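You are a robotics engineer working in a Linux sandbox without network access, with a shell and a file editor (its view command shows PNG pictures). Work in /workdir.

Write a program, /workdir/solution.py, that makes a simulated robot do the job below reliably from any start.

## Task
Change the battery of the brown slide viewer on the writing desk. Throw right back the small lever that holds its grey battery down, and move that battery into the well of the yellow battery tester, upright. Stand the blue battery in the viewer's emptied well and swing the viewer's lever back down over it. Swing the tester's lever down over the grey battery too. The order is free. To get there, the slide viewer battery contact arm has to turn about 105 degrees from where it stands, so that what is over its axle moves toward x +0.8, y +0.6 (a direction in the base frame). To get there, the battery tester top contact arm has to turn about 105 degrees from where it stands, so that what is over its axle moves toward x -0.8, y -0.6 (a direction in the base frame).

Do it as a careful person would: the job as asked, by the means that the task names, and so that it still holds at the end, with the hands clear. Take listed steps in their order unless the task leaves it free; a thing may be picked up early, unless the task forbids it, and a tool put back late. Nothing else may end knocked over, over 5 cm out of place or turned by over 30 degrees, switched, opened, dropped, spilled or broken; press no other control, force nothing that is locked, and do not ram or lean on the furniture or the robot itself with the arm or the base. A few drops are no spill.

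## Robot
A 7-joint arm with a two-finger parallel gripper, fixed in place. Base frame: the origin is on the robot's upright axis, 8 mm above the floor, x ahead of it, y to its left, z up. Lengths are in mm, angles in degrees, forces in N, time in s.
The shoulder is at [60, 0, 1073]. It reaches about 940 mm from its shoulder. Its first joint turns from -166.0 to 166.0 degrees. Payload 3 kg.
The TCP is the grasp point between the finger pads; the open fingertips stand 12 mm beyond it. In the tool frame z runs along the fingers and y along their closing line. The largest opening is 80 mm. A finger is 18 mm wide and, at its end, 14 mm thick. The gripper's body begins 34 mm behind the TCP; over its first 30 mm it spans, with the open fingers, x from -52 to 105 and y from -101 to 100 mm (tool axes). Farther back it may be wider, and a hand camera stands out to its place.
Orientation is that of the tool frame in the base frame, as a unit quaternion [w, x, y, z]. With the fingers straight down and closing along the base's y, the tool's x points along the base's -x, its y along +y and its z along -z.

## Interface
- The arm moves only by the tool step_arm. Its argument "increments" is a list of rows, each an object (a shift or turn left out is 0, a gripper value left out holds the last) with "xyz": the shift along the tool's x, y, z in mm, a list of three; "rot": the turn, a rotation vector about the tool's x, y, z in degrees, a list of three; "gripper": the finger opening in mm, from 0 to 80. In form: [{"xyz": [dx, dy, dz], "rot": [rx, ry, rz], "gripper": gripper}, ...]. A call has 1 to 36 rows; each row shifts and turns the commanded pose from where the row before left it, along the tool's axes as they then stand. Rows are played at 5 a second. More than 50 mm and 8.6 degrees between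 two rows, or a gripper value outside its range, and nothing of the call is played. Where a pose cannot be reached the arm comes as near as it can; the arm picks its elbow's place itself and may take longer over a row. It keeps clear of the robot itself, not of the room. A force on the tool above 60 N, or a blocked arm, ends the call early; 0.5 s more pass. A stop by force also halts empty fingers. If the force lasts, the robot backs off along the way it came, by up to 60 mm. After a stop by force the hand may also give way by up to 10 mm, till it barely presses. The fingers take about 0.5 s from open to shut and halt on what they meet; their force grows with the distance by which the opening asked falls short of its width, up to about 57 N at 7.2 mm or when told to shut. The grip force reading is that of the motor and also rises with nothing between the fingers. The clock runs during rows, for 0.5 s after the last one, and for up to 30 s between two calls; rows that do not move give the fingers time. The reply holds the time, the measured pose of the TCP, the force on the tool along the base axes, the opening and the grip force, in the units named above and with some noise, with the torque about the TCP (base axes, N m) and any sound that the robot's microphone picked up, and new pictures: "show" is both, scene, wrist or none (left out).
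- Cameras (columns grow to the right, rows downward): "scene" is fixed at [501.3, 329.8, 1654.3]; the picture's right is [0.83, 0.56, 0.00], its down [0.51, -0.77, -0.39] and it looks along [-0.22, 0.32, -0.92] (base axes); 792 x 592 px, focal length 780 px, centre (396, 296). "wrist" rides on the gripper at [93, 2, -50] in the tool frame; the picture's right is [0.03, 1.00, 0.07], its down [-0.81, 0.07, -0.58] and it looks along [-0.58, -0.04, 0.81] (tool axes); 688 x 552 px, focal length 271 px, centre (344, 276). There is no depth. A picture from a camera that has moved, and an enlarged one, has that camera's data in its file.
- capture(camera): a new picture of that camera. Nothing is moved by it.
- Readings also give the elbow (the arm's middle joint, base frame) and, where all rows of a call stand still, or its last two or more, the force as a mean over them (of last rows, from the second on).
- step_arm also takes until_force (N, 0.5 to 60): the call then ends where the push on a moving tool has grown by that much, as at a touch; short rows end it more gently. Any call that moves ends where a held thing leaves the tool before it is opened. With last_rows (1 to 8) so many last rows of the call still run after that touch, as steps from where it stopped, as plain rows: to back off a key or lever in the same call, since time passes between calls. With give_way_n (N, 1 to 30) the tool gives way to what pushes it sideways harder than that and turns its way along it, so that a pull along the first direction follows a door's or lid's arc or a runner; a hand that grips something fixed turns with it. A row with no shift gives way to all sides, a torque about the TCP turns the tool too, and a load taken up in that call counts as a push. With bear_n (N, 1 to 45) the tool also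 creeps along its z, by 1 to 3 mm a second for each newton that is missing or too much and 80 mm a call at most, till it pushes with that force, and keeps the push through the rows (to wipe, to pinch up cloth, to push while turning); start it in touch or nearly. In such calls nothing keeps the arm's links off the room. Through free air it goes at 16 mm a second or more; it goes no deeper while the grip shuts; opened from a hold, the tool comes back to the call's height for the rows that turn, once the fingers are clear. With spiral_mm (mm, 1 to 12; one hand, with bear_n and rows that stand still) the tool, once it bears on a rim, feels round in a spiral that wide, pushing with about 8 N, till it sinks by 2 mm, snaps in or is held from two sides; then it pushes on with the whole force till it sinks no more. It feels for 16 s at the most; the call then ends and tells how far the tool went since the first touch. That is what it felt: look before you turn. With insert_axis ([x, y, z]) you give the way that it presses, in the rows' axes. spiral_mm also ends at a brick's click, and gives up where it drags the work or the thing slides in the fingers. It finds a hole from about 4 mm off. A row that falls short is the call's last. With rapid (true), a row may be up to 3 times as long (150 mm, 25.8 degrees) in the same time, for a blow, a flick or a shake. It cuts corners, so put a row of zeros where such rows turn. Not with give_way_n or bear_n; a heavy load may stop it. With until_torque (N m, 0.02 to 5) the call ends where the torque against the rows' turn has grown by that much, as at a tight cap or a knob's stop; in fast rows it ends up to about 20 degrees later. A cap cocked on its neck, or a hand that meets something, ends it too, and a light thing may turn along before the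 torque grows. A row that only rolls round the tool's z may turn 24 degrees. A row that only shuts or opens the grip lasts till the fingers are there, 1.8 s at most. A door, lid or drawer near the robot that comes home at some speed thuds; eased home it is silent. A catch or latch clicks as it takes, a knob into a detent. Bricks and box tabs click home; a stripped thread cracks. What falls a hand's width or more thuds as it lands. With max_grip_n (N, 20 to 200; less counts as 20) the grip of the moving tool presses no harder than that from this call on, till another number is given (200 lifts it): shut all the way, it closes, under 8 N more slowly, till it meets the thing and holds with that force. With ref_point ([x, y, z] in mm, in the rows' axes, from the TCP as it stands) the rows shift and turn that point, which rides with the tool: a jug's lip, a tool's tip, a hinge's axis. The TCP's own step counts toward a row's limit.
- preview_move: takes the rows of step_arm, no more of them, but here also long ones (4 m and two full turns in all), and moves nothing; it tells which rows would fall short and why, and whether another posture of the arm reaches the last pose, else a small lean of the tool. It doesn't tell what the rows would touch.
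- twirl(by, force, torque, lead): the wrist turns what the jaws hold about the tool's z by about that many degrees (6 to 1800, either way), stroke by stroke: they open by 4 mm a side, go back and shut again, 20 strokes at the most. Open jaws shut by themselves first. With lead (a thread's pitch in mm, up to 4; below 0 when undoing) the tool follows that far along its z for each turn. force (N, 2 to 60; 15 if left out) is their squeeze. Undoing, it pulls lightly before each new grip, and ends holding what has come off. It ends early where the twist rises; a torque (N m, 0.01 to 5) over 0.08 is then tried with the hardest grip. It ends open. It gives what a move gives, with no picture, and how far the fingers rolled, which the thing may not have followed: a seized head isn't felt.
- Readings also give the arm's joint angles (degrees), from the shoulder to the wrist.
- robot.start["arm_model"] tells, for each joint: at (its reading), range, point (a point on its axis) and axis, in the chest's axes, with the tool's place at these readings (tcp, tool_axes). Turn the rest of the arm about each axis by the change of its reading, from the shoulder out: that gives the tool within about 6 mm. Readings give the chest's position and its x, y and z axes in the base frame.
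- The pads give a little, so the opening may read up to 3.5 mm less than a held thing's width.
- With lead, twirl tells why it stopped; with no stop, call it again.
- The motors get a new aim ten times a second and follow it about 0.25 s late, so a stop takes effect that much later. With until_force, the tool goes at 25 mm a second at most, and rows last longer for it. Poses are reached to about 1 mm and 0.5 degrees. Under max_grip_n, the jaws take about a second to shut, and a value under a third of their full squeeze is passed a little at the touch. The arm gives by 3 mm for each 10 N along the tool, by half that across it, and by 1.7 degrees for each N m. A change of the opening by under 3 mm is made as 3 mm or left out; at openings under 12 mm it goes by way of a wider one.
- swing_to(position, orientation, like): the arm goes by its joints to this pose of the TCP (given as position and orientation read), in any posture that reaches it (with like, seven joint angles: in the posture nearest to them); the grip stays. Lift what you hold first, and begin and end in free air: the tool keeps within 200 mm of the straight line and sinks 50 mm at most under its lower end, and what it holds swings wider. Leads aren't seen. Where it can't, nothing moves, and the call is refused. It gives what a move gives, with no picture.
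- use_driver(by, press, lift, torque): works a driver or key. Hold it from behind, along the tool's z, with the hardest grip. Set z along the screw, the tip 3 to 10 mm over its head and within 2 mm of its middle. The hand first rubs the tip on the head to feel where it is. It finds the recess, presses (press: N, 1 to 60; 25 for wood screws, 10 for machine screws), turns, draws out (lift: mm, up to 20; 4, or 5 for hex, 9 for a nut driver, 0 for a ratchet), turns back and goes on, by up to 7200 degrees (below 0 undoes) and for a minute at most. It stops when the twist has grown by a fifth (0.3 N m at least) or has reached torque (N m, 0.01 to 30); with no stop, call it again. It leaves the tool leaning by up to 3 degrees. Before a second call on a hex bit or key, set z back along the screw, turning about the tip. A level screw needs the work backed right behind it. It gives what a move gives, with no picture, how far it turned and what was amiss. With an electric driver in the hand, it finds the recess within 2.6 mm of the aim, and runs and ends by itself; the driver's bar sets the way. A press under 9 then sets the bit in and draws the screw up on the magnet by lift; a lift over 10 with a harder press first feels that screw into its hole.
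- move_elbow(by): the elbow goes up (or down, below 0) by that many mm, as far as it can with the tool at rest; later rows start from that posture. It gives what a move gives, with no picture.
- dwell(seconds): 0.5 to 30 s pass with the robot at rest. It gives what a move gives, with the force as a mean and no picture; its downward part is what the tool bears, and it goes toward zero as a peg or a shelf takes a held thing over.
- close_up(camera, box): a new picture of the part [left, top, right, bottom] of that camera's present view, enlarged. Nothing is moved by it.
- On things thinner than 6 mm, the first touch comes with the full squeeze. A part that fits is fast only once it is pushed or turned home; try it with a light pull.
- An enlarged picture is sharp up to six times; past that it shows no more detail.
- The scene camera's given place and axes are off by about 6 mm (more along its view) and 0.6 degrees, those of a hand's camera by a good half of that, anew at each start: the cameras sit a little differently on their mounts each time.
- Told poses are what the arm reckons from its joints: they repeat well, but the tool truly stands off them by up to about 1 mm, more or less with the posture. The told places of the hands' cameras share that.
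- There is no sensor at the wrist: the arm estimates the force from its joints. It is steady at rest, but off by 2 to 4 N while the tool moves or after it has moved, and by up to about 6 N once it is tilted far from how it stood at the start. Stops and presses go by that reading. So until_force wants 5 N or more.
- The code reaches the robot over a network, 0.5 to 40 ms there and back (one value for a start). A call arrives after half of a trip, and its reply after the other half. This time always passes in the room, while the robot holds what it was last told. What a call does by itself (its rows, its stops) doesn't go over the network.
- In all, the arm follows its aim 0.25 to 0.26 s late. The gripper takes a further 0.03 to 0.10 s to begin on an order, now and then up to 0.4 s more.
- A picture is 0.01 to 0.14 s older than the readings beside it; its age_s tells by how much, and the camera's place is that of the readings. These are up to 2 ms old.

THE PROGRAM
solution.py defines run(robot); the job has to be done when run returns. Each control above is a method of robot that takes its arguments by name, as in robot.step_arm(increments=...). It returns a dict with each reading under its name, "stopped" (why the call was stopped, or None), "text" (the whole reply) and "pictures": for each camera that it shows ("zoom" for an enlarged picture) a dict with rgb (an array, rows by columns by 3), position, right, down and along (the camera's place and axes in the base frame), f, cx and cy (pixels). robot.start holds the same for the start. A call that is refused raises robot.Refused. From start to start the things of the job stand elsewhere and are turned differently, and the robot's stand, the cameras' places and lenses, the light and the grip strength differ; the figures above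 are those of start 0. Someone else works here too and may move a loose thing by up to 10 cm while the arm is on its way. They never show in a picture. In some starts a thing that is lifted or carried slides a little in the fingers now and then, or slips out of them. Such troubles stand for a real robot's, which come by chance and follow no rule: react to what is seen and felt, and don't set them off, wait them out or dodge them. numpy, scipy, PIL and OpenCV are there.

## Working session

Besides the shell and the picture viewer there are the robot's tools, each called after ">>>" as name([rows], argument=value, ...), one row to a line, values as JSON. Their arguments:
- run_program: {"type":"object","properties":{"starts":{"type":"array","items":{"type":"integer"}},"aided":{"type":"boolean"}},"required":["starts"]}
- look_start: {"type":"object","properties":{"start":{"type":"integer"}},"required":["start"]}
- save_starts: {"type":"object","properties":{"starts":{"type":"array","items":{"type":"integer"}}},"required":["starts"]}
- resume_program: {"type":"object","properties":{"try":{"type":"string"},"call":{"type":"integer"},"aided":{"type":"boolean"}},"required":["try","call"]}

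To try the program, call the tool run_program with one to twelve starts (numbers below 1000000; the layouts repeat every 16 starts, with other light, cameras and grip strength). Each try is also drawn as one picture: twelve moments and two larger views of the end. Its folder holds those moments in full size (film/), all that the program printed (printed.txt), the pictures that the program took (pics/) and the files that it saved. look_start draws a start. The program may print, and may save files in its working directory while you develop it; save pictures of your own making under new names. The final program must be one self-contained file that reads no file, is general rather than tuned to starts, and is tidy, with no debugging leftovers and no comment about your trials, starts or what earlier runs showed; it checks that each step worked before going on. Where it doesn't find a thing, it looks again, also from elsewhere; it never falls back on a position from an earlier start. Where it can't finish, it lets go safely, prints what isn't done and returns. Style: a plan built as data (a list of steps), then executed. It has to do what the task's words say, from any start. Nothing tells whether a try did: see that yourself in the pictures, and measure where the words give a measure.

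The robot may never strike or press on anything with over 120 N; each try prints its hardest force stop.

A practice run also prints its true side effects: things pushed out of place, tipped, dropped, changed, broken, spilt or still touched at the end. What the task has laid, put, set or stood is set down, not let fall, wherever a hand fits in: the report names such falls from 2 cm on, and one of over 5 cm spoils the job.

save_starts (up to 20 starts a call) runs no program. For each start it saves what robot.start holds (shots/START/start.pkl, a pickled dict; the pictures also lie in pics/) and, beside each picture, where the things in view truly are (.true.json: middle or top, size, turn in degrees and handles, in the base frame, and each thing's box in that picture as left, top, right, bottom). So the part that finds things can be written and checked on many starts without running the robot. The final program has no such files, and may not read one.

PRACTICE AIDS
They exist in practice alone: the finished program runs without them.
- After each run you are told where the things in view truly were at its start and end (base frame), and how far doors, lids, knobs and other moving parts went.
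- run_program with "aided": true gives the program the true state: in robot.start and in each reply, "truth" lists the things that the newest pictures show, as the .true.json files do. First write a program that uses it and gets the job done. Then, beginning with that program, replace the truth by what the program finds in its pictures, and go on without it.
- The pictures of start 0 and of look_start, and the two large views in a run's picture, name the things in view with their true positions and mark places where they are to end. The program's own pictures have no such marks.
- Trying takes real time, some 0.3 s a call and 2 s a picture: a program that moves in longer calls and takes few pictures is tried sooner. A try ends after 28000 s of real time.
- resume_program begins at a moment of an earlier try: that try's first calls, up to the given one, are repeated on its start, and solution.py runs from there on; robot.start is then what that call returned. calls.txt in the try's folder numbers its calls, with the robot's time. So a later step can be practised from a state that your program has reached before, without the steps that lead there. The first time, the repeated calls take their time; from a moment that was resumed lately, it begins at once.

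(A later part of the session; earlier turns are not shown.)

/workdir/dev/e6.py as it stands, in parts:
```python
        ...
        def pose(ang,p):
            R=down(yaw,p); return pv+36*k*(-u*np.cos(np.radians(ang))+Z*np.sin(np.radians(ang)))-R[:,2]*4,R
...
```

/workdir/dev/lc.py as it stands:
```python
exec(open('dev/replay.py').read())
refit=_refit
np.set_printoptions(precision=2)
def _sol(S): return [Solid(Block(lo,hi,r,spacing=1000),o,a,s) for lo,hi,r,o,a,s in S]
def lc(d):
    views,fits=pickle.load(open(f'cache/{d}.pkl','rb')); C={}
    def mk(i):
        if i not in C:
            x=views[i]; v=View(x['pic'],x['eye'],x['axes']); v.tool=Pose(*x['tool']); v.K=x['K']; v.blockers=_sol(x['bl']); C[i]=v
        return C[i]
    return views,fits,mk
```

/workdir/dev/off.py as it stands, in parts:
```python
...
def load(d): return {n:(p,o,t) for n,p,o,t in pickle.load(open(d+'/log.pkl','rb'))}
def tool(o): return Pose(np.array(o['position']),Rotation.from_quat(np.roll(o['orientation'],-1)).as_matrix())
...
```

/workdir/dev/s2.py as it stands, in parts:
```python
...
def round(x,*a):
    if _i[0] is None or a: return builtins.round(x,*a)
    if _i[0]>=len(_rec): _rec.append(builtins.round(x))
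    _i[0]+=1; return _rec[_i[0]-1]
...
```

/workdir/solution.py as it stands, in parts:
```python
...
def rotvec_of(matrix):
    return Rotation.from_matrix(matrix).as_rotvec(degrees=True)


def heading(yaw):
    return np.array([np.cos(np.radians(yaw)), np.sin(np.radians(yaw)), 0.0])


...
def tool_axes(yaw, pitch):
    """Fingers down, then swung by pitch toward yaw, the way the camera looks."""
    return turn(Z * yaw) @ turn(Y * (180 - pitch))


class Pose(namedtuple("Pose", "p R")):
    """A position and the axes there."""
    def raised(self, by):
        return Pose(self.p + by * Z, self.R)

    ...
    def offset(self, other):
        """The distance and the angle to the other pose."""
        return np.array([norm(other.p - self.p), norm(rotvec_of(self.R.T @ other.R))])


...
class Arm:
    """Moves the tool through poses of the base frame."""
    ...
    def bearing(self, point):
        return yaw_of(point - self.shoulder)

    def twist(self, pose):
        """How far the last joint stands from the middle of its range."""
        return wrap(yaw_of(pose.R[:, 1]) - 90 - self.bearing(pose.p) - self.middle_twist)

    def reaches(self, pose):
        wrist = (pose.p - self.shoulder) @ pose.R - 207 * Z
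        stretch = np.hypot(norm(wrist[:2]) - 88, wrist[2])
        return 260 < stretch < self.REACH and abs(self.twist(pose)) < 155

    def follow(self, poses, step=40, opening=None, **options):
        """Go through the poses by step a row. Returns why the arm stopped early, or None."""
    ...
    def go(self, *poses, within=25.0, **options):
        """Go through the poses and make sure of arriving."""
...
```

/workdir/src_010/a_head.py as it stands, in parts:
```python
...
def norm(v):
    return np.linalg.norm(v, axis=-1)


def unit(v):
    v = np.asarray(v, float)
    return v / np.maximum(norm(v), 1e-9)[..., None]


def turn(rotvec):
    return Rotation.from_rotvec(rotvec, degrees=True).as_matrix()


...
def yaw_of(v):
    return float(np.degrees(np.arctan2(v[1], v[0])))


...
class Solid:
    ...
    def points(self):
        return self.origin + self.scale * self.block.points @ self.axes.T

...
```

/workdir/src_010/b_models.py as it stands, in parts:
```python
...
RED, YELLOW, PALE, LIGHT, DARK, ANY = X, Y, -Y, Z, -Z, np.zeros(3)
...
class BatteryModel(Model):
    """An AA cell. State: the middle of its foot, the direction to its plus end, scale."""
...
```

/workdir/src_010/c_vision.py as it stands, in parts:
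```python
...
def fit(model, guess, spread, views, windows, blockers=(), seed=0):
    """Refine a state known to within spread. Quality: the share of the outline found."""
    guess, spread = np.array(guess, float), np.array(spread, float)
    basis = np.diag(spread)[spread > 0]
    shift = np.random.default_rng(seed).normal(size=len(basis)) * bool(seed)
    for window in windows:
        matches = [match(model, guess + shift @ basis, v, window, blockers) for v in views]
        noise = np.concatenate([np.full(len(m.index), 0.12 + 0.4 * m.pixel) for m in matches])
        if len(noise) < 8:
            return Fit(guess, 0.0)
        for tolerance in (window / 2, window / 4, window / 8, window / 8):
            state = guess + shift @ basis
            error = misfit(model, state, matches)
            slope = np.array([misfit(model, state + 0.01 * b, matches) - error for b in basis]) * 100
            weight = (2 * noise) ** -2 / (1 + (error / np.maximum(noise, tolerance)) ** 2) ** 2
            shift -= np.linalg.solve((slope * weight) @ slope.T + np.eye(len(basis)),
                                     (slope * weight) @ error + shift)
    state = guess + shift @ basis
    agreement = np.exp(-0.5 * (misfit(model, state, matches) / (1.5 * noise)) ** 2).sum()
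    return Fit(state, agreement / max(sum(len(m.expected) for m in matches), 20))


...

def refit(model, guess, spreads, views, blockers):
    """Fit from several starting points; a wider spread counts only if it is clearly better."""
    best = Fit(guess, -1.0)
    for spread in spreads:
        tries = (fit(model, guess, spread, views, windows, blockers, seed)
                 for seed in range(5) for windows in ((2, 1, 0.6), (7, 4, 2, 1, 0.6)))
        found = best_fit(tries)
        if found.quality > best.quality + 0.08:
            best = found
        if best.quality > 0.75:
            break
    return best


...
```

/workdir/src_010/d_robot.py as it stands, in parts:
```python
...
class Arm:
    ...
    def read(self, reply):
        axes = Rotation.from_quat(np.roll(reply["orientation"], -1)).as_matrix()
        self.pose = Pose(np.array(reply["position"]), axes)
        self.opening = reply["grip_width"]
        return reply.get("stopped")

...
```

View /workdir/view/a.png

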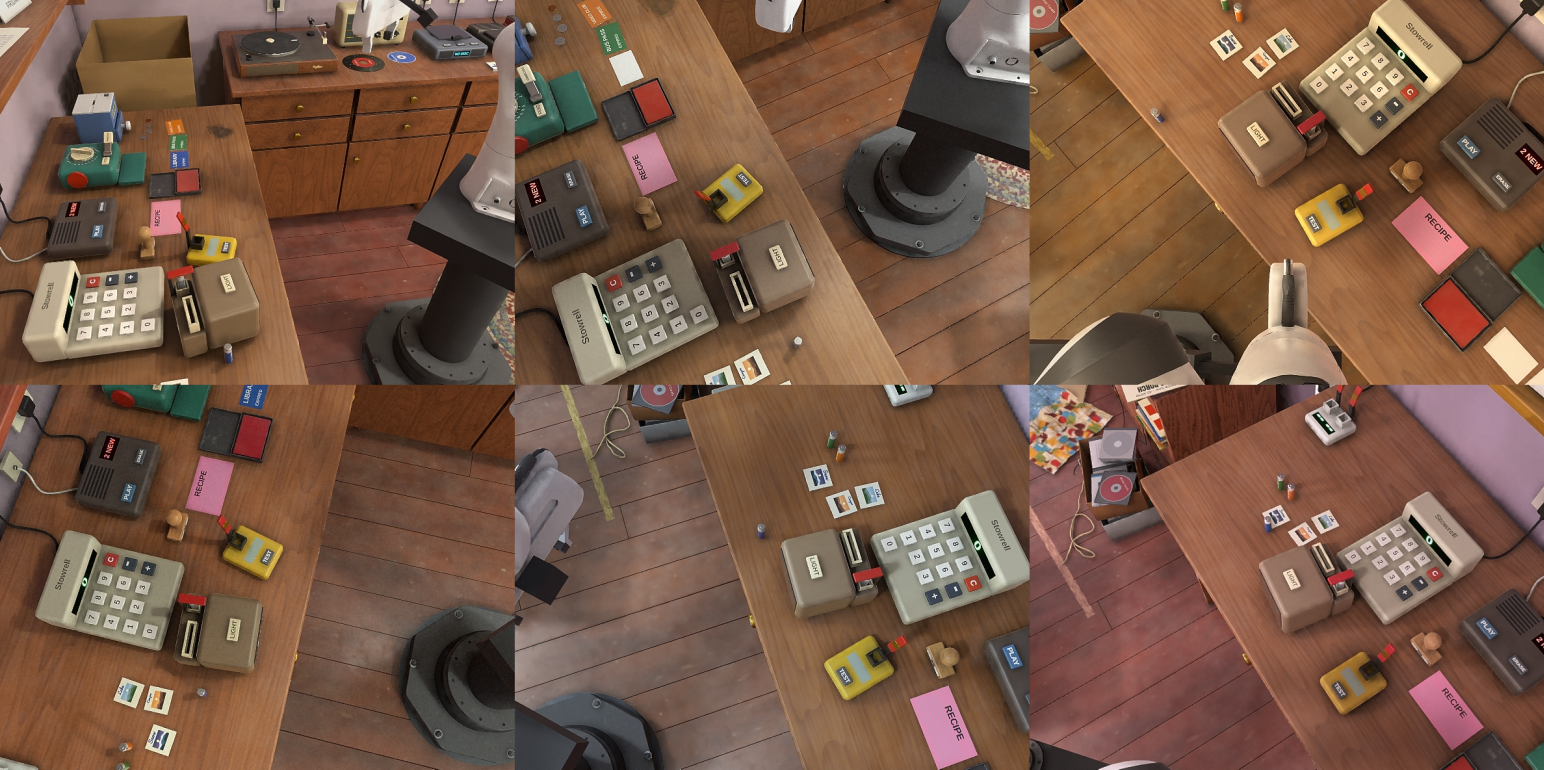

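View /workdir/runs/011_start14/film.png

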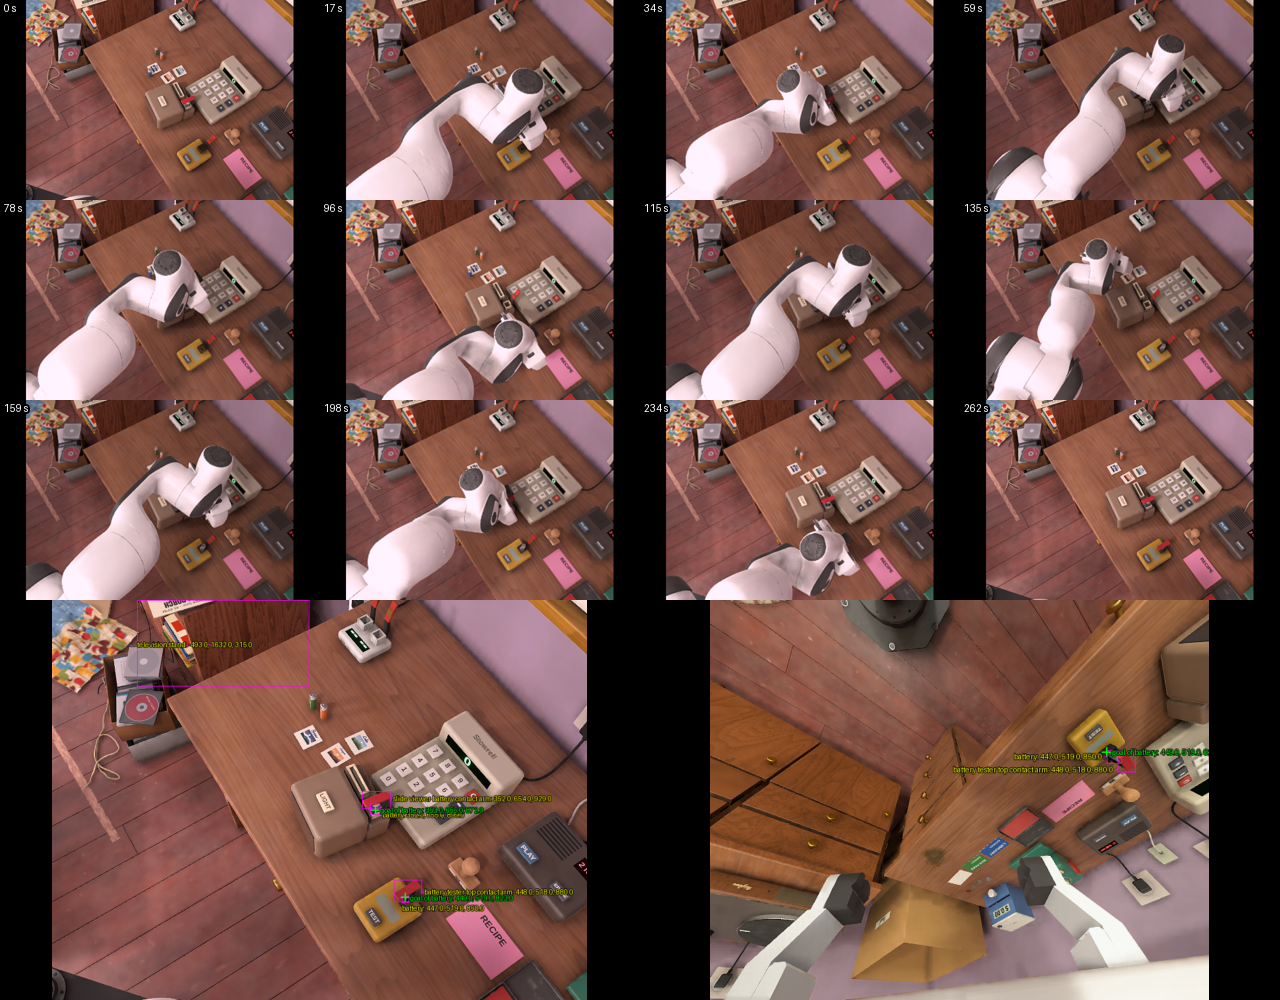

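```bash
cd /workdir && python - <<'E'
import re
p='src/c_vision.py'; s=open(p).read()
s=s.replace("""    guess, spread = np.array(guess, float), np.array(spread, float)
    basis = np.diag(spread)[spread > 0]
""","""    guess, spread = np.array(guess, float), np.array(spread, float)
    basis = np.diag(spread)[spread > 0] if spread.ndim == 1 else spread
""").replace('"""Refine a state known to within spread. Quality: the share of the outline found."""','''"""Refine a guess whose spread is given for each entry, or as rows of likely changes.

    The fit's quality is the share of the outline that was found.
    """''').replace("0.0))\n\n\n\ndef refit","0.0))\n\n\ndef refit")
open(p,'w').write(s)
E
cat > dev/h2.py <<'E'
exec(open('dev/lc.py').read())
import re
def mkmodel(cue,mode):
    m=BatteryModel(cue)
    top=(abs(m.points[:,2]-47.8)<.01)
    if mode==1:
        for n in 'links points along faces radii cues'.split(): setattr(m,n,getattr(m,n)[~top])
    return m
def play(up,side,slide,shift,tilt):
    ac=np.cross(side,up); O=np.zeros(4)
    return np.array([np.r_[slide*up,O],np.r_[shift*ac,O],np.r_[.5*side,O],tilt*np.r_[-40*ac,ac,0],.01*np.r_[-40*side,side,0]])
cfg=[(0,(3,.4,.008)),(1,(3,.4,.008)),(0,(3,.6,.02)),(1,(3,.6,.02)),(1,(3,1.5,.1))]
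for s in sys.argv[1:]:
    views,fits,mk=lc('010_start'+s)
    idx=[int(l.split()[0]) for l in open(f'runs/010_start{s}/printed.txt') if 'track_hold' in l]
    seen=set()
    for i in idx:
        k,st,q,vi,bl,g=fits[i]
        if vi[0] in seen: continue
        seen.add(vi[0]); v=mk(vi[0]); out=[]
        for mode,c in cfg:
            m=mkmodel(PALE if k=='B' else ANY,mode)
            g2=g.copy(); top=g[:3]+40*unit(g[3:6]); g2[3:6]=Z; g2[:3]=top-40*Z
            f=refit(m,g2,[play(Z,v.tool.R[:,1],*c)],[v],_sol(bl))
            cen=f.state[:3]+unit(f.state[3:6])*25.15*f.state[6]; b=min(v.K['bs'],key=lambda b:norm(cen-b['centre']))
            Rr=turn(Z*yaw_of(v.axes[:,2])); e=(cen-b['centre'])@Rr
            out.append('q%.2f %4.1f %4.1f t%4.1f'%(f.quality,e[0],e[2],np.degrees((unit(f.state[3:6])@Rr)[0])))
        print(s,i,k,b['tilt'],' | '.join(out))
E
(python dev/h2.py 2 3 4 5 6 > /tmp/a1 & python dev/h2.py 7 8 9 10 11 12 > /tmp/a2; wait; cat /tmp/a1 /tmp/a2)
```

```text
2 15 G 1 q0.84  0.2 -2.3 t 0.1 | q0.85  0.3 -2.3 t-0.1 | q0.87  0.0 -2.3 t 0.4 | q0.89  0.0 -2.3 t 0.4 | q0.87  0.0 -2.1 t-0.7
2 18 G 0 q0.76 -0.5 -2.8 t 0.2 | q0.71 -0.4 -2.8 t 0.1 | q0.78 -0.7 -2.8 t 0.5 | q0.75 -0.7 -2.8 t 0.6 | q0.75 -0.8 -2.8 t 0.7
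2 19 G 0 q0.85 -0.4 -2.8 t 0.0 | q0.81 -0.4 -2.8 t 0.0 | q0.85 -0.4 -2.8 t 0.0 | q0.80 -0.4 -2.8 t 0.0 | q0.80 -0.4 -2.9 t 0.5
2 27 B 1 q0.64  1.3 -1.9 t-0.1 | q0.66  1.3 -1.9 t-0.1 | q0.63  1.4 -1.9 t-0.1 | q0.66  1.3 -1.9 t-0.1 | q0.67  1.2 -1.8 t-0.2
2 50 B 4 q0.73  5.1 -4.3 t-0.0 | q0.75  5.1 -4.3 t 0.0 | q0.73  5.1 -4.3 t-0.1 | q0.74  5.1 -4.3 t 0.0 | q0.75  5.1 -4.3 t-0.2
2 51 B 4 q0.77  4.7 -4.0 t-0.0 | q0.79  4.7 -4.1 t-0.0 | q0.77  4.7 -4.0 t-0.1 | q0.79  4.8 -4.1 t-0.0 | q0.79  5.0 -4.0 t-0.5
2 53 B 3 q0.71  5.0 -4.6 t 0.0 | q0.75  5.0 -4.5 t 0.0 | q0.71  5.0 -4.5 t 0.1 | q0.75  5.0 -4.5 t 0.1 | q0.75  4.8 -4.5 t 0.2
2 54 B 1 q0.90  0.6 -2.8 t-0.1 | q0.72  0.7 -2.9 t 0.0 | q0.91  0.7 -2.8 t-0.3 | q0.73  0.7 -2.9 t-0.0 | q0.73  0.9 -2.9 t-0.1
3 15 G 0 q0.82  0.5 -0.1 t 0.0 | q0.85  0.3 -0.1 t 0.2 | q0.82  0.2 -0.1 t 0.4 | q0.87  0.2 -0.1 t 0.5 | q0.88 -0.1 -0.0 t 0.3
3 18 G 1 q0.78  0.7 -1.4 t 0.2 | q0.78  0.7 -1.3 t 0.2 | q0.80  0.6 -1.4 t 0.5 | q0.80  0.6 -1.3 t 0.5 | q0.81  0.5 -1.3 t 0.5
3 19 G 0 q0.83 -0.5 -0.6 t 0.0 | q0.83 -0.5 -0.5 t 0.0 | q0.83 -0.5 -0.6 t 0.1 | q0.83 -0.6 -0.5 t 0.0 | q0.85 -0.8 -0.6 t 0.6
3 27 B 0 q0.86  1.2 -0.5 t-0.1 | q0.87  1.2 -0.5 t-0.2 | q0.88  1.4 -0.6 t-0.5 | q0.89  1.4 -0.5 t-0.6 | q0.89  1.3 -0.4 t-0.9
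3 30 B 0 q0.90  1.5 -0.4 t-0.1 | q0.89  1.4 -0.3 t-0.2 | q0.92  1.7 -0.4 t-0.4 | q0.90  1.5 -0.3 t-0.5 | q0.90  1.8 -0.4 t-0.4
3 31 B 0 q0.83  1.3 -1.0 t-0.0 | q0.72  1.3 -1.0 t-0.0 | q0.83  1.3 -1.0 t-0.1 | q0.72  1.3 -1.0 t-0.0 | q0.76  1.9 -1.1 t-0.7
4 15 G 1 q0.81  0.3 -1.8 t 0.1 | q0.84  0.3 -1.8 t 0.0 | q0.83  0.4 -1.8 t 0.1 | q0.84  0.3 -1.8 t 0.0 | q0.85 -0.0 -1.7 t-0.3
4 18 G 0 q0.82  1.0 -0.9 t 0.1 | q0.82  1.0 -0.9 t 0.0 | q0.83  1.0 -0.9 t 0.1 | q0.82  0.9 -0.9 t 0.1 | q0.84  0.6 -0.8 t-0.3
4 19 G 0 q0.82  1.0 -1.2 t 0.0 | q0.77  1.0 -1.1 t 0.0 | q0.82  1.0 -1.2 t 0.1 | q0.76  1.0 -1.1 t 0.0 | q0.86  0.3 -1.2 t 1.4
4 32 B 0 q0.79  1.5 -1.2 t-0.1 | q0.82  1.5 -1.2 t-0.1 | q0.79  1.5 -1.2 t-0.4 | q0.83  1.5 -1.2 t-0.4 | q0.83  1.4 -1.1 t-0.7
4 35 B 0 q0.80  1.0 -1.4 t-0.1 | q0.80  0.9 -1.4 t 0.0 | q0.82  1.1 -1.4 t-0.4 | q0.83  0.7 -1.4 t 0.4 | q0.81  1.0 -1.3 t-0.8
4 36 B 0 q0.91  0.6 -1.9 t-0.0 | q0.64  0.6 -2.0 t 0.0 | q0.94  0.6 -1.9 t-0.2 | q0.64  0.6 -2.0 t 0.0 | q0.64  0.6 -2.0 t 0.1
5 15 G 0 q0.80  0.1 -1.4 t-0.0 | q0.78  0.1 -1.3 t-0.1 | q0.80  0.3 -1.4 t-0.3 | q0.80 -0.4 -1.3 t 0.8 | q0.81 -0.6 -1.3 t 1.2
5 18 G 0 q0.82 -0.7 -1.2 t 0.1 | q0.80 -0.7 -1.2 t 0.0 | q0.82 -0.7 -1.2 t 0.1 | q0.80 -0.7 -1.2 t 0.1 | q0.80 -0.8 -1.2 t-0.1
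5 19 G 0 q0.81 -0.4 -0.9 t-0.0 | q0.82 -0.4 -0.9 t 0.0 | q0.81 -0.4 -0.8 t-0.1 | q0.82 -0.4 -0.9 t 0.1 | q0.81 -1.0 -0.9 t 1.2
5 27 B 0 q0.62 -2.9 -1.0 t 0.0 | q0.67 -2.9  0.6 t 0.0 | q0.62 -3.0 -1.0 t-0.0 | q0.68 -3.0  0.7 t 0.2 | q0.78 -2.0 -0.7 t-3.5
5 50 B 0 q0.67 -4.2 -0.1 t-0.0 | q0.69 -4.3 -0.1 t 0.0 | q0.69 -3.7 -0.1 t-1.1 | q0.73 -3.6 -0.0 t-1.1 | q0.87 -3.0  0.2 t-3.9
5 51 B 1 q0.64 -2.7 -0.2 t 0.0 | q0.75 -2.7 -0.1 t 0.0 | q0.66 -2.7 -0.2 t 0.1 | q0.77 -2.7 -0.1 t 0.0 | q0.77 -2.9 -0.1 t 0.3
6 15 G 2 q0.75  1.1  0.1 t-0.0 | q0.76  1.1  0.1 t-0.0 | q0.75  1.0  0.1 t-0.1 | q0.75  1.1  0.0 t-0.0 | q0.71  1.0  0.1 t-0.5
6 18 G 0 q0.77  0.9 -0.2 t-0.1 | q0.76  0.9 -0.2 t-0.1 | q0.77  1.0 -0.2 t-0.2 | q0.77  0.9 -0.2 t-0.3 | q0.76  0.8 -0.1 t-0.6
6 19 G 0 q0.89  0.7 -0.6 t-0.1 | q0.90  0.7 -0.7 t 0.0 | q0.89  0.7 -0.6 t-0.2 | q0.90  0.7 -0.7 t 0.1 | q0.92  0.1 -0.7 t 1.0
6 27 B 1 q0.70  0.5 -0.6 t 0.0 | q0.74  0.4  0.4 t 0.1 | q0.72  0.9 -0.5 t-0.8 | q0.83  0.9 -0.4 t-1.0 | q0.87  0.9 -0.3 t-2.0
6 30 B 1 q0.78  1.1  0.2 t-0.0 | q0.78  1.1  0.2 t-0.1 | q0.84  1.3  0.2 t-0.5 | q0.83  1.2  0.3 t-0.7 | q0.84  0.9  0.5 t-1.3
6 31 B 6 q0.59 -2.2  1.9 t-0.1 | q0.58 -2.2  1.9 t-0.0 | q0.59 -2.2  2.0 t-0.3 | q0.59 -2.2  1.9 t-0.0 | q0.65 -1.7  1.7 t-0.6
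7 15 G 1 q0.83  0.3 -2.5 t-0.0 | q0.81  0.2 -2.4 t-0.1 | q0.83  0.4 -2.5 t-0.1 | q0.81  0.2 -2.4 t-0.2 | q0.81  0.1 -2.3 t-0.4
7 18 G 1 q0.74  0.1 -2.0 t 0.2 | q0.71  0.2 -2.0 t 0.1 | q0.76 -0.0 -2.0 t 0.5 | q0.73  0.0 -2.0 t 0.5 | q0.73 -0.1 -2.0 t 0.7
7 19 G 0 q0.88  0.5 -2.1 t 0.0 | q0.79  0.5 -2.1 t 0.0 | q0.87  0.5 -2.1 t 0.0 | q0.79  0.6 -2.1 t 0.0 | q0.79  0.6 -2.1 t 0.1
7 27 B 0 q0.73  0.2 -2.6 t-0.1 | q0.68  0.3 -2.6 t-0.1 | q0.73  0.2 -2.6 t-0.1 | q0.68  0.3 -2.6 t-0.2 | q0.70  0.1 -2.6 t-0.2
7 30 B 0 q0.73  1.2 -2.0 t-0.1 | q0.73  1.2 -2.0 t-0.1 | q0.73  1.2 -2.0 t-0.3 | q0.73  1.1 -2.0 t 0.0 | q0.73  1.0 -2.0 t-0.4
7 31 B 0 q0.85  0.4 -2.8 t-0.1 | q0.68  0.5 -2.8 t-0.0 | q0.88  0.5 -2.7 t-0.4 | q0.68  0.5 -2.8 t-0.0 | q0.74  0.7 -2.8 t-0.4
8 15 G 1 q0.90  0.7 -0.8 t-0.1 | q0.87  0.6 -0.8 t-0.1 | q0.90  0.7 -0.8 t-0.2 | q0.89  0.6 -0.8 t-0.2 | q0.89  0.3 -0.6 t-0.7
8 18 G 0 q0.80  0.1 -0.1 t-0.1 | q0.83  0.1 -0.1 t-0.2 | q0.82  0.2 -0.1 t-0.4 | q0.85  0.2 -0.1 t-0.5 | q0.83 -0.1  0.0 t-1.0
8 19 G 0 q0.88  0.9 -1.1 t 0.0 | q0.84  0.9 -1.1 t 0.0 | q0.88  0.8 -1.1 t 0.0 | q0.84  0.8 -1.1 t 0.0 | q0.84  0.8 -1.1 t-0.0
8 29 B 1 q0.64  1.2 -0.3 t-0.0 | q0.60  1.2 -0.3 t-0.0 | q0.70  1.7 -0.3 t-0.7 | q0.68  1.7 -0.2 t-0.9 | q0.70  1.6 -0.1 t-1.7
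8 32 B 1 q0.77  2.0 -0.7 t-0.0 | q0.76  2.0 -0.7 t-0.0 | q0.77  2.0 -0.7 t-0.0 | q0.76  2.0 -0.7 t-0.1 | q0.76  1.8 -0.6 t-0.2
8 33 B 1 q0.90  1.7 -0.2 t-0.0 | q0.82  1.7 -0.3 t 0.0 | q0.90  1.7 -0.2 t-0.1 | q0.82  1.7 -0.3 t 0.1 | q0.74  1.2 -0.3 t 1.0
9 15 G 0 q0.85 -0.2 -0.9 t 0.1 | q0.88 -0.3 -0.8 t 0.0 | q0.85 -0.2 -0.9 t 0.2 | q0.88 -0.4 -0.8 t-0.0 | q0.89 -0.6 -0.7 t-0.4
9 18 G 1 q0.81  0.6 -1.2 t-0.1 | q0.84  0.5 -1.1 t-0.2 | q0.82  0.7 -1.2 t-0.3 | q0.84  0.5 -1.1 t-0.5 | q0.84  0.1 -0.9 t-1.0
9 19 G 0 q0.80  0.1 -1.5 t 0.0 | q0.75  0.1 -1.5 t 0.0 | q0.80  0.0 -1.5 t 0.1 | q0.75  0.0 -1.5 t 0.0 | q0.76 -0.1 -1.5 t 0.2
9 27 B 1 q0.64 -0.4 -0.5 t 0.1 | q0.67 -0.5  1.0 t 0.0 | q0.61 -0.1 -0.1 t-1.3 | q0.68 -0.6  1.1 t 0.2 | q0.76  0.0 -0.0 t-3.0
9 31 B 1 q0.84  1.6 -1.1 t-0.1 | q0.87  1.6 -1.0 t-0.1 | q0.81  1.7 -1.1 t-0.3 | q0.87  1.6 -1.0 t-0.4 | q0.87  1.4 -0.9 t-0.8
9 32 B 1 q0.92  1.5 -1.0 t-0.0 | q0.88  1.5 -1.0 t-0.0 | q0.93  1.6 -1.0 t-0.1 | q0.88  1.5 -1.0 t-0.0 | q0.89  1.7 -1.1 t-0.2
10 15 G 0 q0.82  0.2 -0.3 t 0.1 | q0.84  0.2 -0.2 t 0.1 | q0.82  0.2 -0.3 t 0.3 | q0.84  0.1 -0.2 t 0.2 | q0.84 -0.2 -0.1 t-0.1
10 18 G 0 q0.80  0.4 -0.4 t-0.1 | q0.80  0.4 -0.4 t-0.1 | q0.80  0.4 -0.4 t-0.3 | q0.81  0.4 -0.3 t-0.3 | q0.77  0.0 -0.1 t-0.9
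10 19 G 4 q0.68 -3.3  1.5 t-0.0 | q0.82 -3.3  1.5 t-0.0 | q0.67 -3.3  1.5 t 0.0 | q0.82 -3.3  1.5 t-0.0 | q0.88 -3.1  1.4 t 0.1
10 47 B 0 q0.39 -0.3 12.9 t 0.0 | q0.55 -0.3 10.6 t 0.0 | q0.40 -0.4 13.0 t 0.2 | q0.54 -0.5 10.6 t 0.2 | q0.64 -1.6 13.0 t 2.2
10 51 B 3 q0.78 -3.2  2.1 t-0.1 | q0.88 -3.2  2.1 t-0.1 | q0.78 -3.2  2.1 t-0.2 | q0.88 -3.1  2.1 t-0.3 | q0.88 -2.9  2.0 t-0.3
10 52 B 2 q0.57 -2.3  1.1 t-0.0 | q0.71 -2.3  1.8 t 0.0 | q0.58 -2.2  1.8 t 0.0 | q0.69 -2.2  1.8 t-0.0 | q0.70 -1.9  1.7 t-0.1
11 15 G 0 q0.84  0.5 -1.1 t-0.1 | q0.84  0.5 -1.0 t-0.1 | q0.84  0.6 -1.1 t-0.1 | q0.84  0.5 -1.1 t-0.2 | q0.84  0.6 -1.1 t-0.3
11 18 G 0 q0.76  1.2 -1.0 t-0.2 | q0.74  1.2 -0.9 t-0.2 | q0.77  1.2 -1.0 t-0.5 | q0.76  1.2 -0.9 t-0.5 | q0.77  1.1 -0.9 t-0.8
11 19 G 0 q0.83  0.1 -0.8 t-0.0 | q0.75  0.1 -0.8 t 0.0 | q0.83  0.1 -0.8 t-0.1 | q0.76  0.1 -0.8 t 0.0 | q0.81 -0.7 -0.8 t 1.0
11 27 B 0 q0.78  1.1 -0.7 t-0.2 | q0.76  1.1 -0.7 t-0.1 | q0.77  1.2 -0.7 t-0.6 | q0.76  1.2 -0.7 t-0.5 | q0.76  1.0 -0.6 t-1.0
11 30 B 0 q0.90  0.7 -0.4 t 0.1 | q0.92  0.7 -0.5 t 0.1 | q0.89  1.1 -0.4 t-0.5 | q0.92  0.6 -0.4 t 0.1 | q0.93  0.5 -0.1 t-1.5
11 31 B 0 q0.89  0.5 -1.1 t-0.0 | q0.83  0.5 -1.1 t-0.0 | q0.92  0.6 -1.1 t-0.2 | q0.83  0.6 -1.1 t-0.0 | q0.88  0.8 -1.1 t-0.2
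12 15 G 1 q0.82  1.4 -0.4 t 0.0 | q0.81  1.4 -0.4 t 0.0 | q0.85  1.0 -0.4 t 0.6 | q0.82  1.3 -0.4 t 0.2 | q0.86  0.8 -0.3 t 0.6
12 18 G 0 q0.75  1.2 -0.7 t 0.1 | q0.73  1.2 -0.7 t 0.1 | q0.76  1.1 -0.7 t 0.3 | q0.75  1.1 -0.7 t 0.4 | q0.75  1.0 -0.7 t 0.4
12 19 G 0 q0.74  1.3 -0.3 t-0.0 | q0.70  1.3 -0.3 t 0.0 | q0.74  1.3 -0.3 t-0.1 | q0.70  1.2 -0.3 t 0.0 | q0.72  1.0 -0.3 t 0.4
12 27 B 1 q0.73 -0.1 -0.4 t-0.1 | q0.70 -0.1 -0.4 t-0.2 | q0.77  0.2 -0.4 t-0.6 | q0.73  0.1 -0.4 t-0.7 | q0.75  0.1 -0.3 t-0.9
12 30 B 1 q0.78 -0.1 -0.6 t 0.1 | q0.77 -0.1 -0.7 t 0.1 | q0.78 -0.2 -0.6 t 0.3 | q0.77 -0.2 -0.6 t 0.3 | q0.76  0.0 -0.3 t-1.1
12 31 B 1 q0.90 -0.4 -0.8 t-0.0 | q0.70 -0.4 -0.9 t-0.0 | q0.91 -0.4 -0.8 t-0.2 | q0.70 -0.4 -0.9 t 0.0 | q0.70 -0.4 -0.9 t 0.4
```

```bash
cd /workdir && cp solution.py sol_011.py && python - <<'E'
import pickle,numpy as np
np.set_printoptions(precision=0,suppress=True)
for s in (1,3,4,6,9,11):
    log=pickle.load(open(f'runs/010_start{s}/rec.pkl','rb'))
    J=np.array([o['joint angles'] for n,k,o in log if 'joint angles' in o])
    print(s,J.min(0),J.max(0))
print(log[0][2]['arm_model'])
E
cat > dev/p1.py <<'E'

def run(robot):
    np.set_printoptions(precision=0,suppress=True)
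    arm=Arm(robot)
    t=robot.start['truth']; T=t['things'] if isinstance(t,dict) else t; K={x['name']:x for x in T}
    def prev(poses):
        rows=[];at=arm.aim
        for p in poses:
            rows.append({'xyz':((p.p-at.p)@at.R).tolist(),'rot':rotvec_of(at.R.T@p.R).tolist()}); at=p
        return robot.preview_move(increments=rows)
    w=K['slide viewer battery well']; W=np.array(w['top']); yaw=w['yaw']+90
    arm.go(Pose(W+180*Z,tool_axes(yaw,10)))
    o=prev([Pose(W+45*Z,tool_axes(yaw,20))]); print({k:v for k,v in o.items()})
    for name in ('slide viewer battery well','battery tester well'):
      w=K[name]; W=np.array(w['top']); yaw=w['yaw']+90
      for lean in (45,55):
        for by in (0,30,45,60,-45):
            P=Pose(W+40*Z,tool_axes(yaw+by,lean)); print(name[:7],lean,by,prev([P.raised(140),P])['text'][:230])
    b=min((x for x in T if x['name']=='battery'),key=lambda x:x['centre'][2]); B=np.array(b['centre'])-9*Z
    for by in range(-120,240,30):
        P=Pose(B,tool_axes(arm.bearing(B)+by,-45)); M=Pose(B+200*Z,tool_axes(arm.bearing(B)+by/2,0))
        print('lying',by,arm.reaches(P),round(arm.twist(P)),prev([M,P.raised(200),P])['text'][:200])
    W=np.array(K['slide viewer battery well']['top'])
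    for r in range(0,200,12):
        P=Pose(W+170*Z+(40+r)*heading(arm.bearing(W)),tool_axes(arm.bearing(W),0))
        wrist = (P.p - arm.shoulder) @ P.R - 207 * Z; st=np.hypot(norm(wrist[:2]) - 88, wrist[2])
        if st<670: continue
        if st>730: break
        arm.follow([P],step=20); o=robot.dwell(seconds=.5); print(round(st),np.round(arm.pose.offset(P),1).tolist(),o['joint angles'],o['contact_force'])
E
cat src/*.py dev/p1.py > solution.py
```

```text
1 [  46.  -56. -109.   57.  -42.    6.  -93.] [152.  66. -11. 161.  68.  75.  82.]
3 [ 38. -28. -20.  82. -22. -11. -17.] [ 93.  57.  17. 155.  10.  62. 103.]
4 [ 30. -11. -20.  72. -42.   1.  -6.] [ 85.  51.  21. 142.   4.  60.  67.]
6 [ 32. -23.  -7.  57. -30.   9.  -7.] [ 72.  46.  22. 124.   2.  79.  46.]
9 [ 17. -37.  11.  68. -38.   7. -17.] [ 64.  40.  66. 140.  18.  84. 118.]
11 [  6. -40.   4.  74. -59.   2. -15.] [ 63.  43.  41. 139.  11.  82.  88.]
{'at': [5.7, -38.39, 5.08, 136.57, 3.07, 81.82, 9.24], 'range': [[-164.0, 164.0], [-99.0, 99.0], [-164.0, 164.0], [6.0, 174.0], [-164.0, 164.0], [-33.0, 179.0], [-209.0, 119.0]], 'point': [[60.0, 0.0, 0.0], [60.0, 0.0, 0.0], [-135.3, -19.5, 247.7], [-71.9, -5.8, 298.7], [314.2, 61.6, 324.9], [314.2, 61.6, 324.9], [400.9, 75.5, 217.7]], 'axis': [[0.0, 0.0, 1.0], [-0.0994, 0.995, 0.0], [-0.6179, -0.0617, 0.7838], [-0.1681, 0.9842, -0.055], [0.9767, 0.1588, -0.1441], [-0.1607, 0.987, -0.002], [-0.0014, -0.0022, -1.0]], 'slides': [False, False, False, False, False, False, False], 'tcp': [400.7, 75.2, 117.7], 'tool_axes': [[-1.0, -0.0001, 0.0014], [-0.0001, 1.0, -0.0022], [-0.0014, -0.0022, -1.0]]}
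```

>>> run_program(starts=[3], aided=true)

```text
start 3: the program ran to its end; ended at 14 s after 46 calls; force stops 0; side effects: none; picture: runs/012_start3/film.png
truly, at the start (base frame, mm): slide viewer battery contact arm middle [355.0, 622.0, 821.0], turned to 1.9 degrees (shut 0.0, open 110.0); battery middle [355.0, 623.0, 794.0], turned -46.0 degrees; battery tester well top [423.0, 518.0, 727.0], turned -26.0 degrees; battery tester top contact arm middle [434.0, 542.0, 795.0], turned to 110.0 degrees (shut 0.0, open 110.0); battery middle [200.0, 697.0, 724.0], turned -170.0 degrees; slide viewer battery well top [356.0, 623.0, 771.0], turned -46.0 degrees; battery tester test button middle [396.0, 463.0, 728.0], slid to -0.0 (shut 0.0, open 3.0); slide viewer light button middle [275.0, 596.0, 805.0], slid to -0.0 (shut 0.0, open 3.0); battery tester middle [410.0, 492.0, 737.0], turned -26.0 degrees; slide viewer middle [295.0, 616.0, 759.0], turned -46.0 degrees
truly, at the end (base frame, mm): slide viewer battery contact arm middle [355.0, 622.0, 821.0], turned to 1.9 degrees (shut 0.0, open 110.0); television stand middle [-391.0, 1518.0, 271.0], turned -42.0 degrees; battery middle [200.0, 697.0, 724.0], turned -170.0 degrees; slide viewer battery well top [356.0, 623.0, 771.0], turned -46.0 degrees; adding machine two button middle [418.0, 721.0, 740.0], slid to -0.0 (shut 0.0, open 3.0); adding machine one button middle [391.0, 746.0, 740.0], slid to -0.0 (shut 0.0, open 3.0); adding machine zero button middle [366.0, 719.0, 740.0], slid to -0.0 (shut 0.0, open 3.0); adding machine five button middle [443.0, 748.0, 740.0], slid to -0.0 (shut 0.0, open 3.0); adding machine four button middle [415.0, 773.0, 740.0], slid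 to -0.0 (shut 0.0, open 3.0); adding machine three button middle [446.0, 696.0, 740.0], slid to -0.0 (shut 0.0, open 3.0); adding machine six button middle [471.0, 723.0, 740.0], slid to -0.0 (shut 0.0, open 3.0); adding machine eight button middle [467.0, 775.0, 740.0], slid to -0.0 (shut 0.0, open 3.0); adding machine seven button middle [439.0, 800.0, 740.0], slid to -0.0 (shut 0.0, open 3.0); adding machine plus button middle [474.0, 671.0, 740.0], slid to -0.0 (shut 0.0, open 3.0); adding machine nine button middle [495.0, 750.0, 740.0], slid to -0.0 (shut 0.0, open 3.0); adding machine minus button middle [498.0, 698.0, 740.0], slid to -0.0 (shut 0.0, open 3.0)
truly, parts that move: slide viewer battery contact arm turns from 0 (shut) to 110 (open) degrees: 1.9 at the start, 1.9 to 1.9 on the way, 1.9 at the end; battery tester top contact arm turns from 0 (shut) to 110 (open) degrees: 110 at the start, 110 to 110 on the way, 110 at the end; battery tester test button slides from 0 (shut) to 3 (open) mm: -0 at the start, -0 to -0 on the way, -0 at the end; slide viewer light button slides from 0 (shut) to 3 (open) mm: -0 at the start, -0 to -0 on the way, -0 at the end; adding machine zero button slides from 0 (shut) to 3 (open) mm: -0 at the start, -0 to -0 on the way, -0 at the end; adding machine two button slides from 0 (shut) to 3 (open) mm: -0 at the start, -0 to -0 on the way, -0 at the end; adding machine three button slides from 0 (shut) to 3 (open) mm: -0 at the start, -0 to -0 on the way, -0 at the end; adding machine one button slides from 0 (shut) to 3 (open) mm: -0 at the start, -0 to -0 on the way, -0 at the end
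0, 773.0, 743.0]], 'moves': 'slides', 'axis': [0.0, 0.0, -1.0], 'now': -0.0, 'shut_open': [0.0, 3.0]}], 'pictures': {}}
slide v 45 0 every row is in reach
slide v 45 30 every row is in reach
slide v 45 45 every row is in reach
slide v 45 60 every row is in reach
slide v 45 -45 every row is in reach
slide v 55 0 every row is in reach
slide v 55 30 every row is in reach
slide v 55 45 every row is in reach
slide v 55 60 every row is in reach
slide v 55 -45 every row is in reach
battery 45 0 every row is in reach
battery 45 30 every row is in reach
battery 45 45 every row is in reach
battery 45 60 every row is in reach
battery 45 -45 every row is in reach
battery 55 0 every row is in reach
battery 55 30 every row is in reach
battery 55 45 every row is in reach
battery 55 60 every row is in reach
battery 55 -45 every row is in reach
lying -120 False -165 every row is in reach
lying -90 True -135 every row is in reach
lying -60 False -105 would fall short: row 3 (row 3: the arm is stretched; short by 75.0 mm and 0.0 degrees; no clear posture reaches the last pose from here; it does with the tool turned by [20.0, 7.0, -21.0] degrees abo
lying -30 False -75 would fall short: row 2, 3 (row 2: the arm is stretched; short by 2.0 mm and 18.0 degrees; no clear posture reaches the last pose from here)
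lying 0 False -45 would fall short: row 2, 3 (row 2: the arm is stretched; short by 0.0 mm and 21.0 degrees; no clear posture reaches the last pose from here)
lying 30 False -15 would fall short: row 2, 3 (row 2: the arm is stretched; short by 1.0 mm and 18.0 degrees; no clear posture reaches the last pose from here)
lying 60 False 15 would fall short: row 3 (row 3: the arm is stretched; short by 88.0 mm and 0.0 degrees; no clear posture reaches the last pose from here; it does with the tool turned by [16.0, -14.0, 21.0] degrees ab
lying 90 True 45 every row is in reach
lying 120 True 75 every row is in reach
lying 150 True 105 every row is in reach
lying 180 True 135 every row is in reach
lying 210 False 165 every row is in reach
670 [0.4, 0.4] [55.2, 46.0, 14.0, 70.0, -10.9, 65.0, 4.9] [0.8, 1.6, -1.2]
682 [0.5, 0.3] [56.2, 49.3, 13.6, 64.1, -11.4, 67.9, 4.8] [2.7, 0.3, 1.7]
694 [0.4, 0.2] [57.2, 53.1, 13.3, 57.3, -11.5, 70.7, 4.4] [0.4, 0.0, -0.3]
706 [0.5, 0.2] [58.3, 57.6, 13.0, 49.2, -11.6, 74.3, 3.9] [0.0, 0.1, -0.3]
718 [1.5, 0.1] [60.0, 64.7, 12.6, 36.1, -11.5, 79.8, 3.0] [1.7, 0.7, 0.8]
730 [10.0, 0.1] [61.9, 70.3, 10.3, 25.5, -9.6, 84.5, 1.8] [-0.5, -1.1, -0.2]
```

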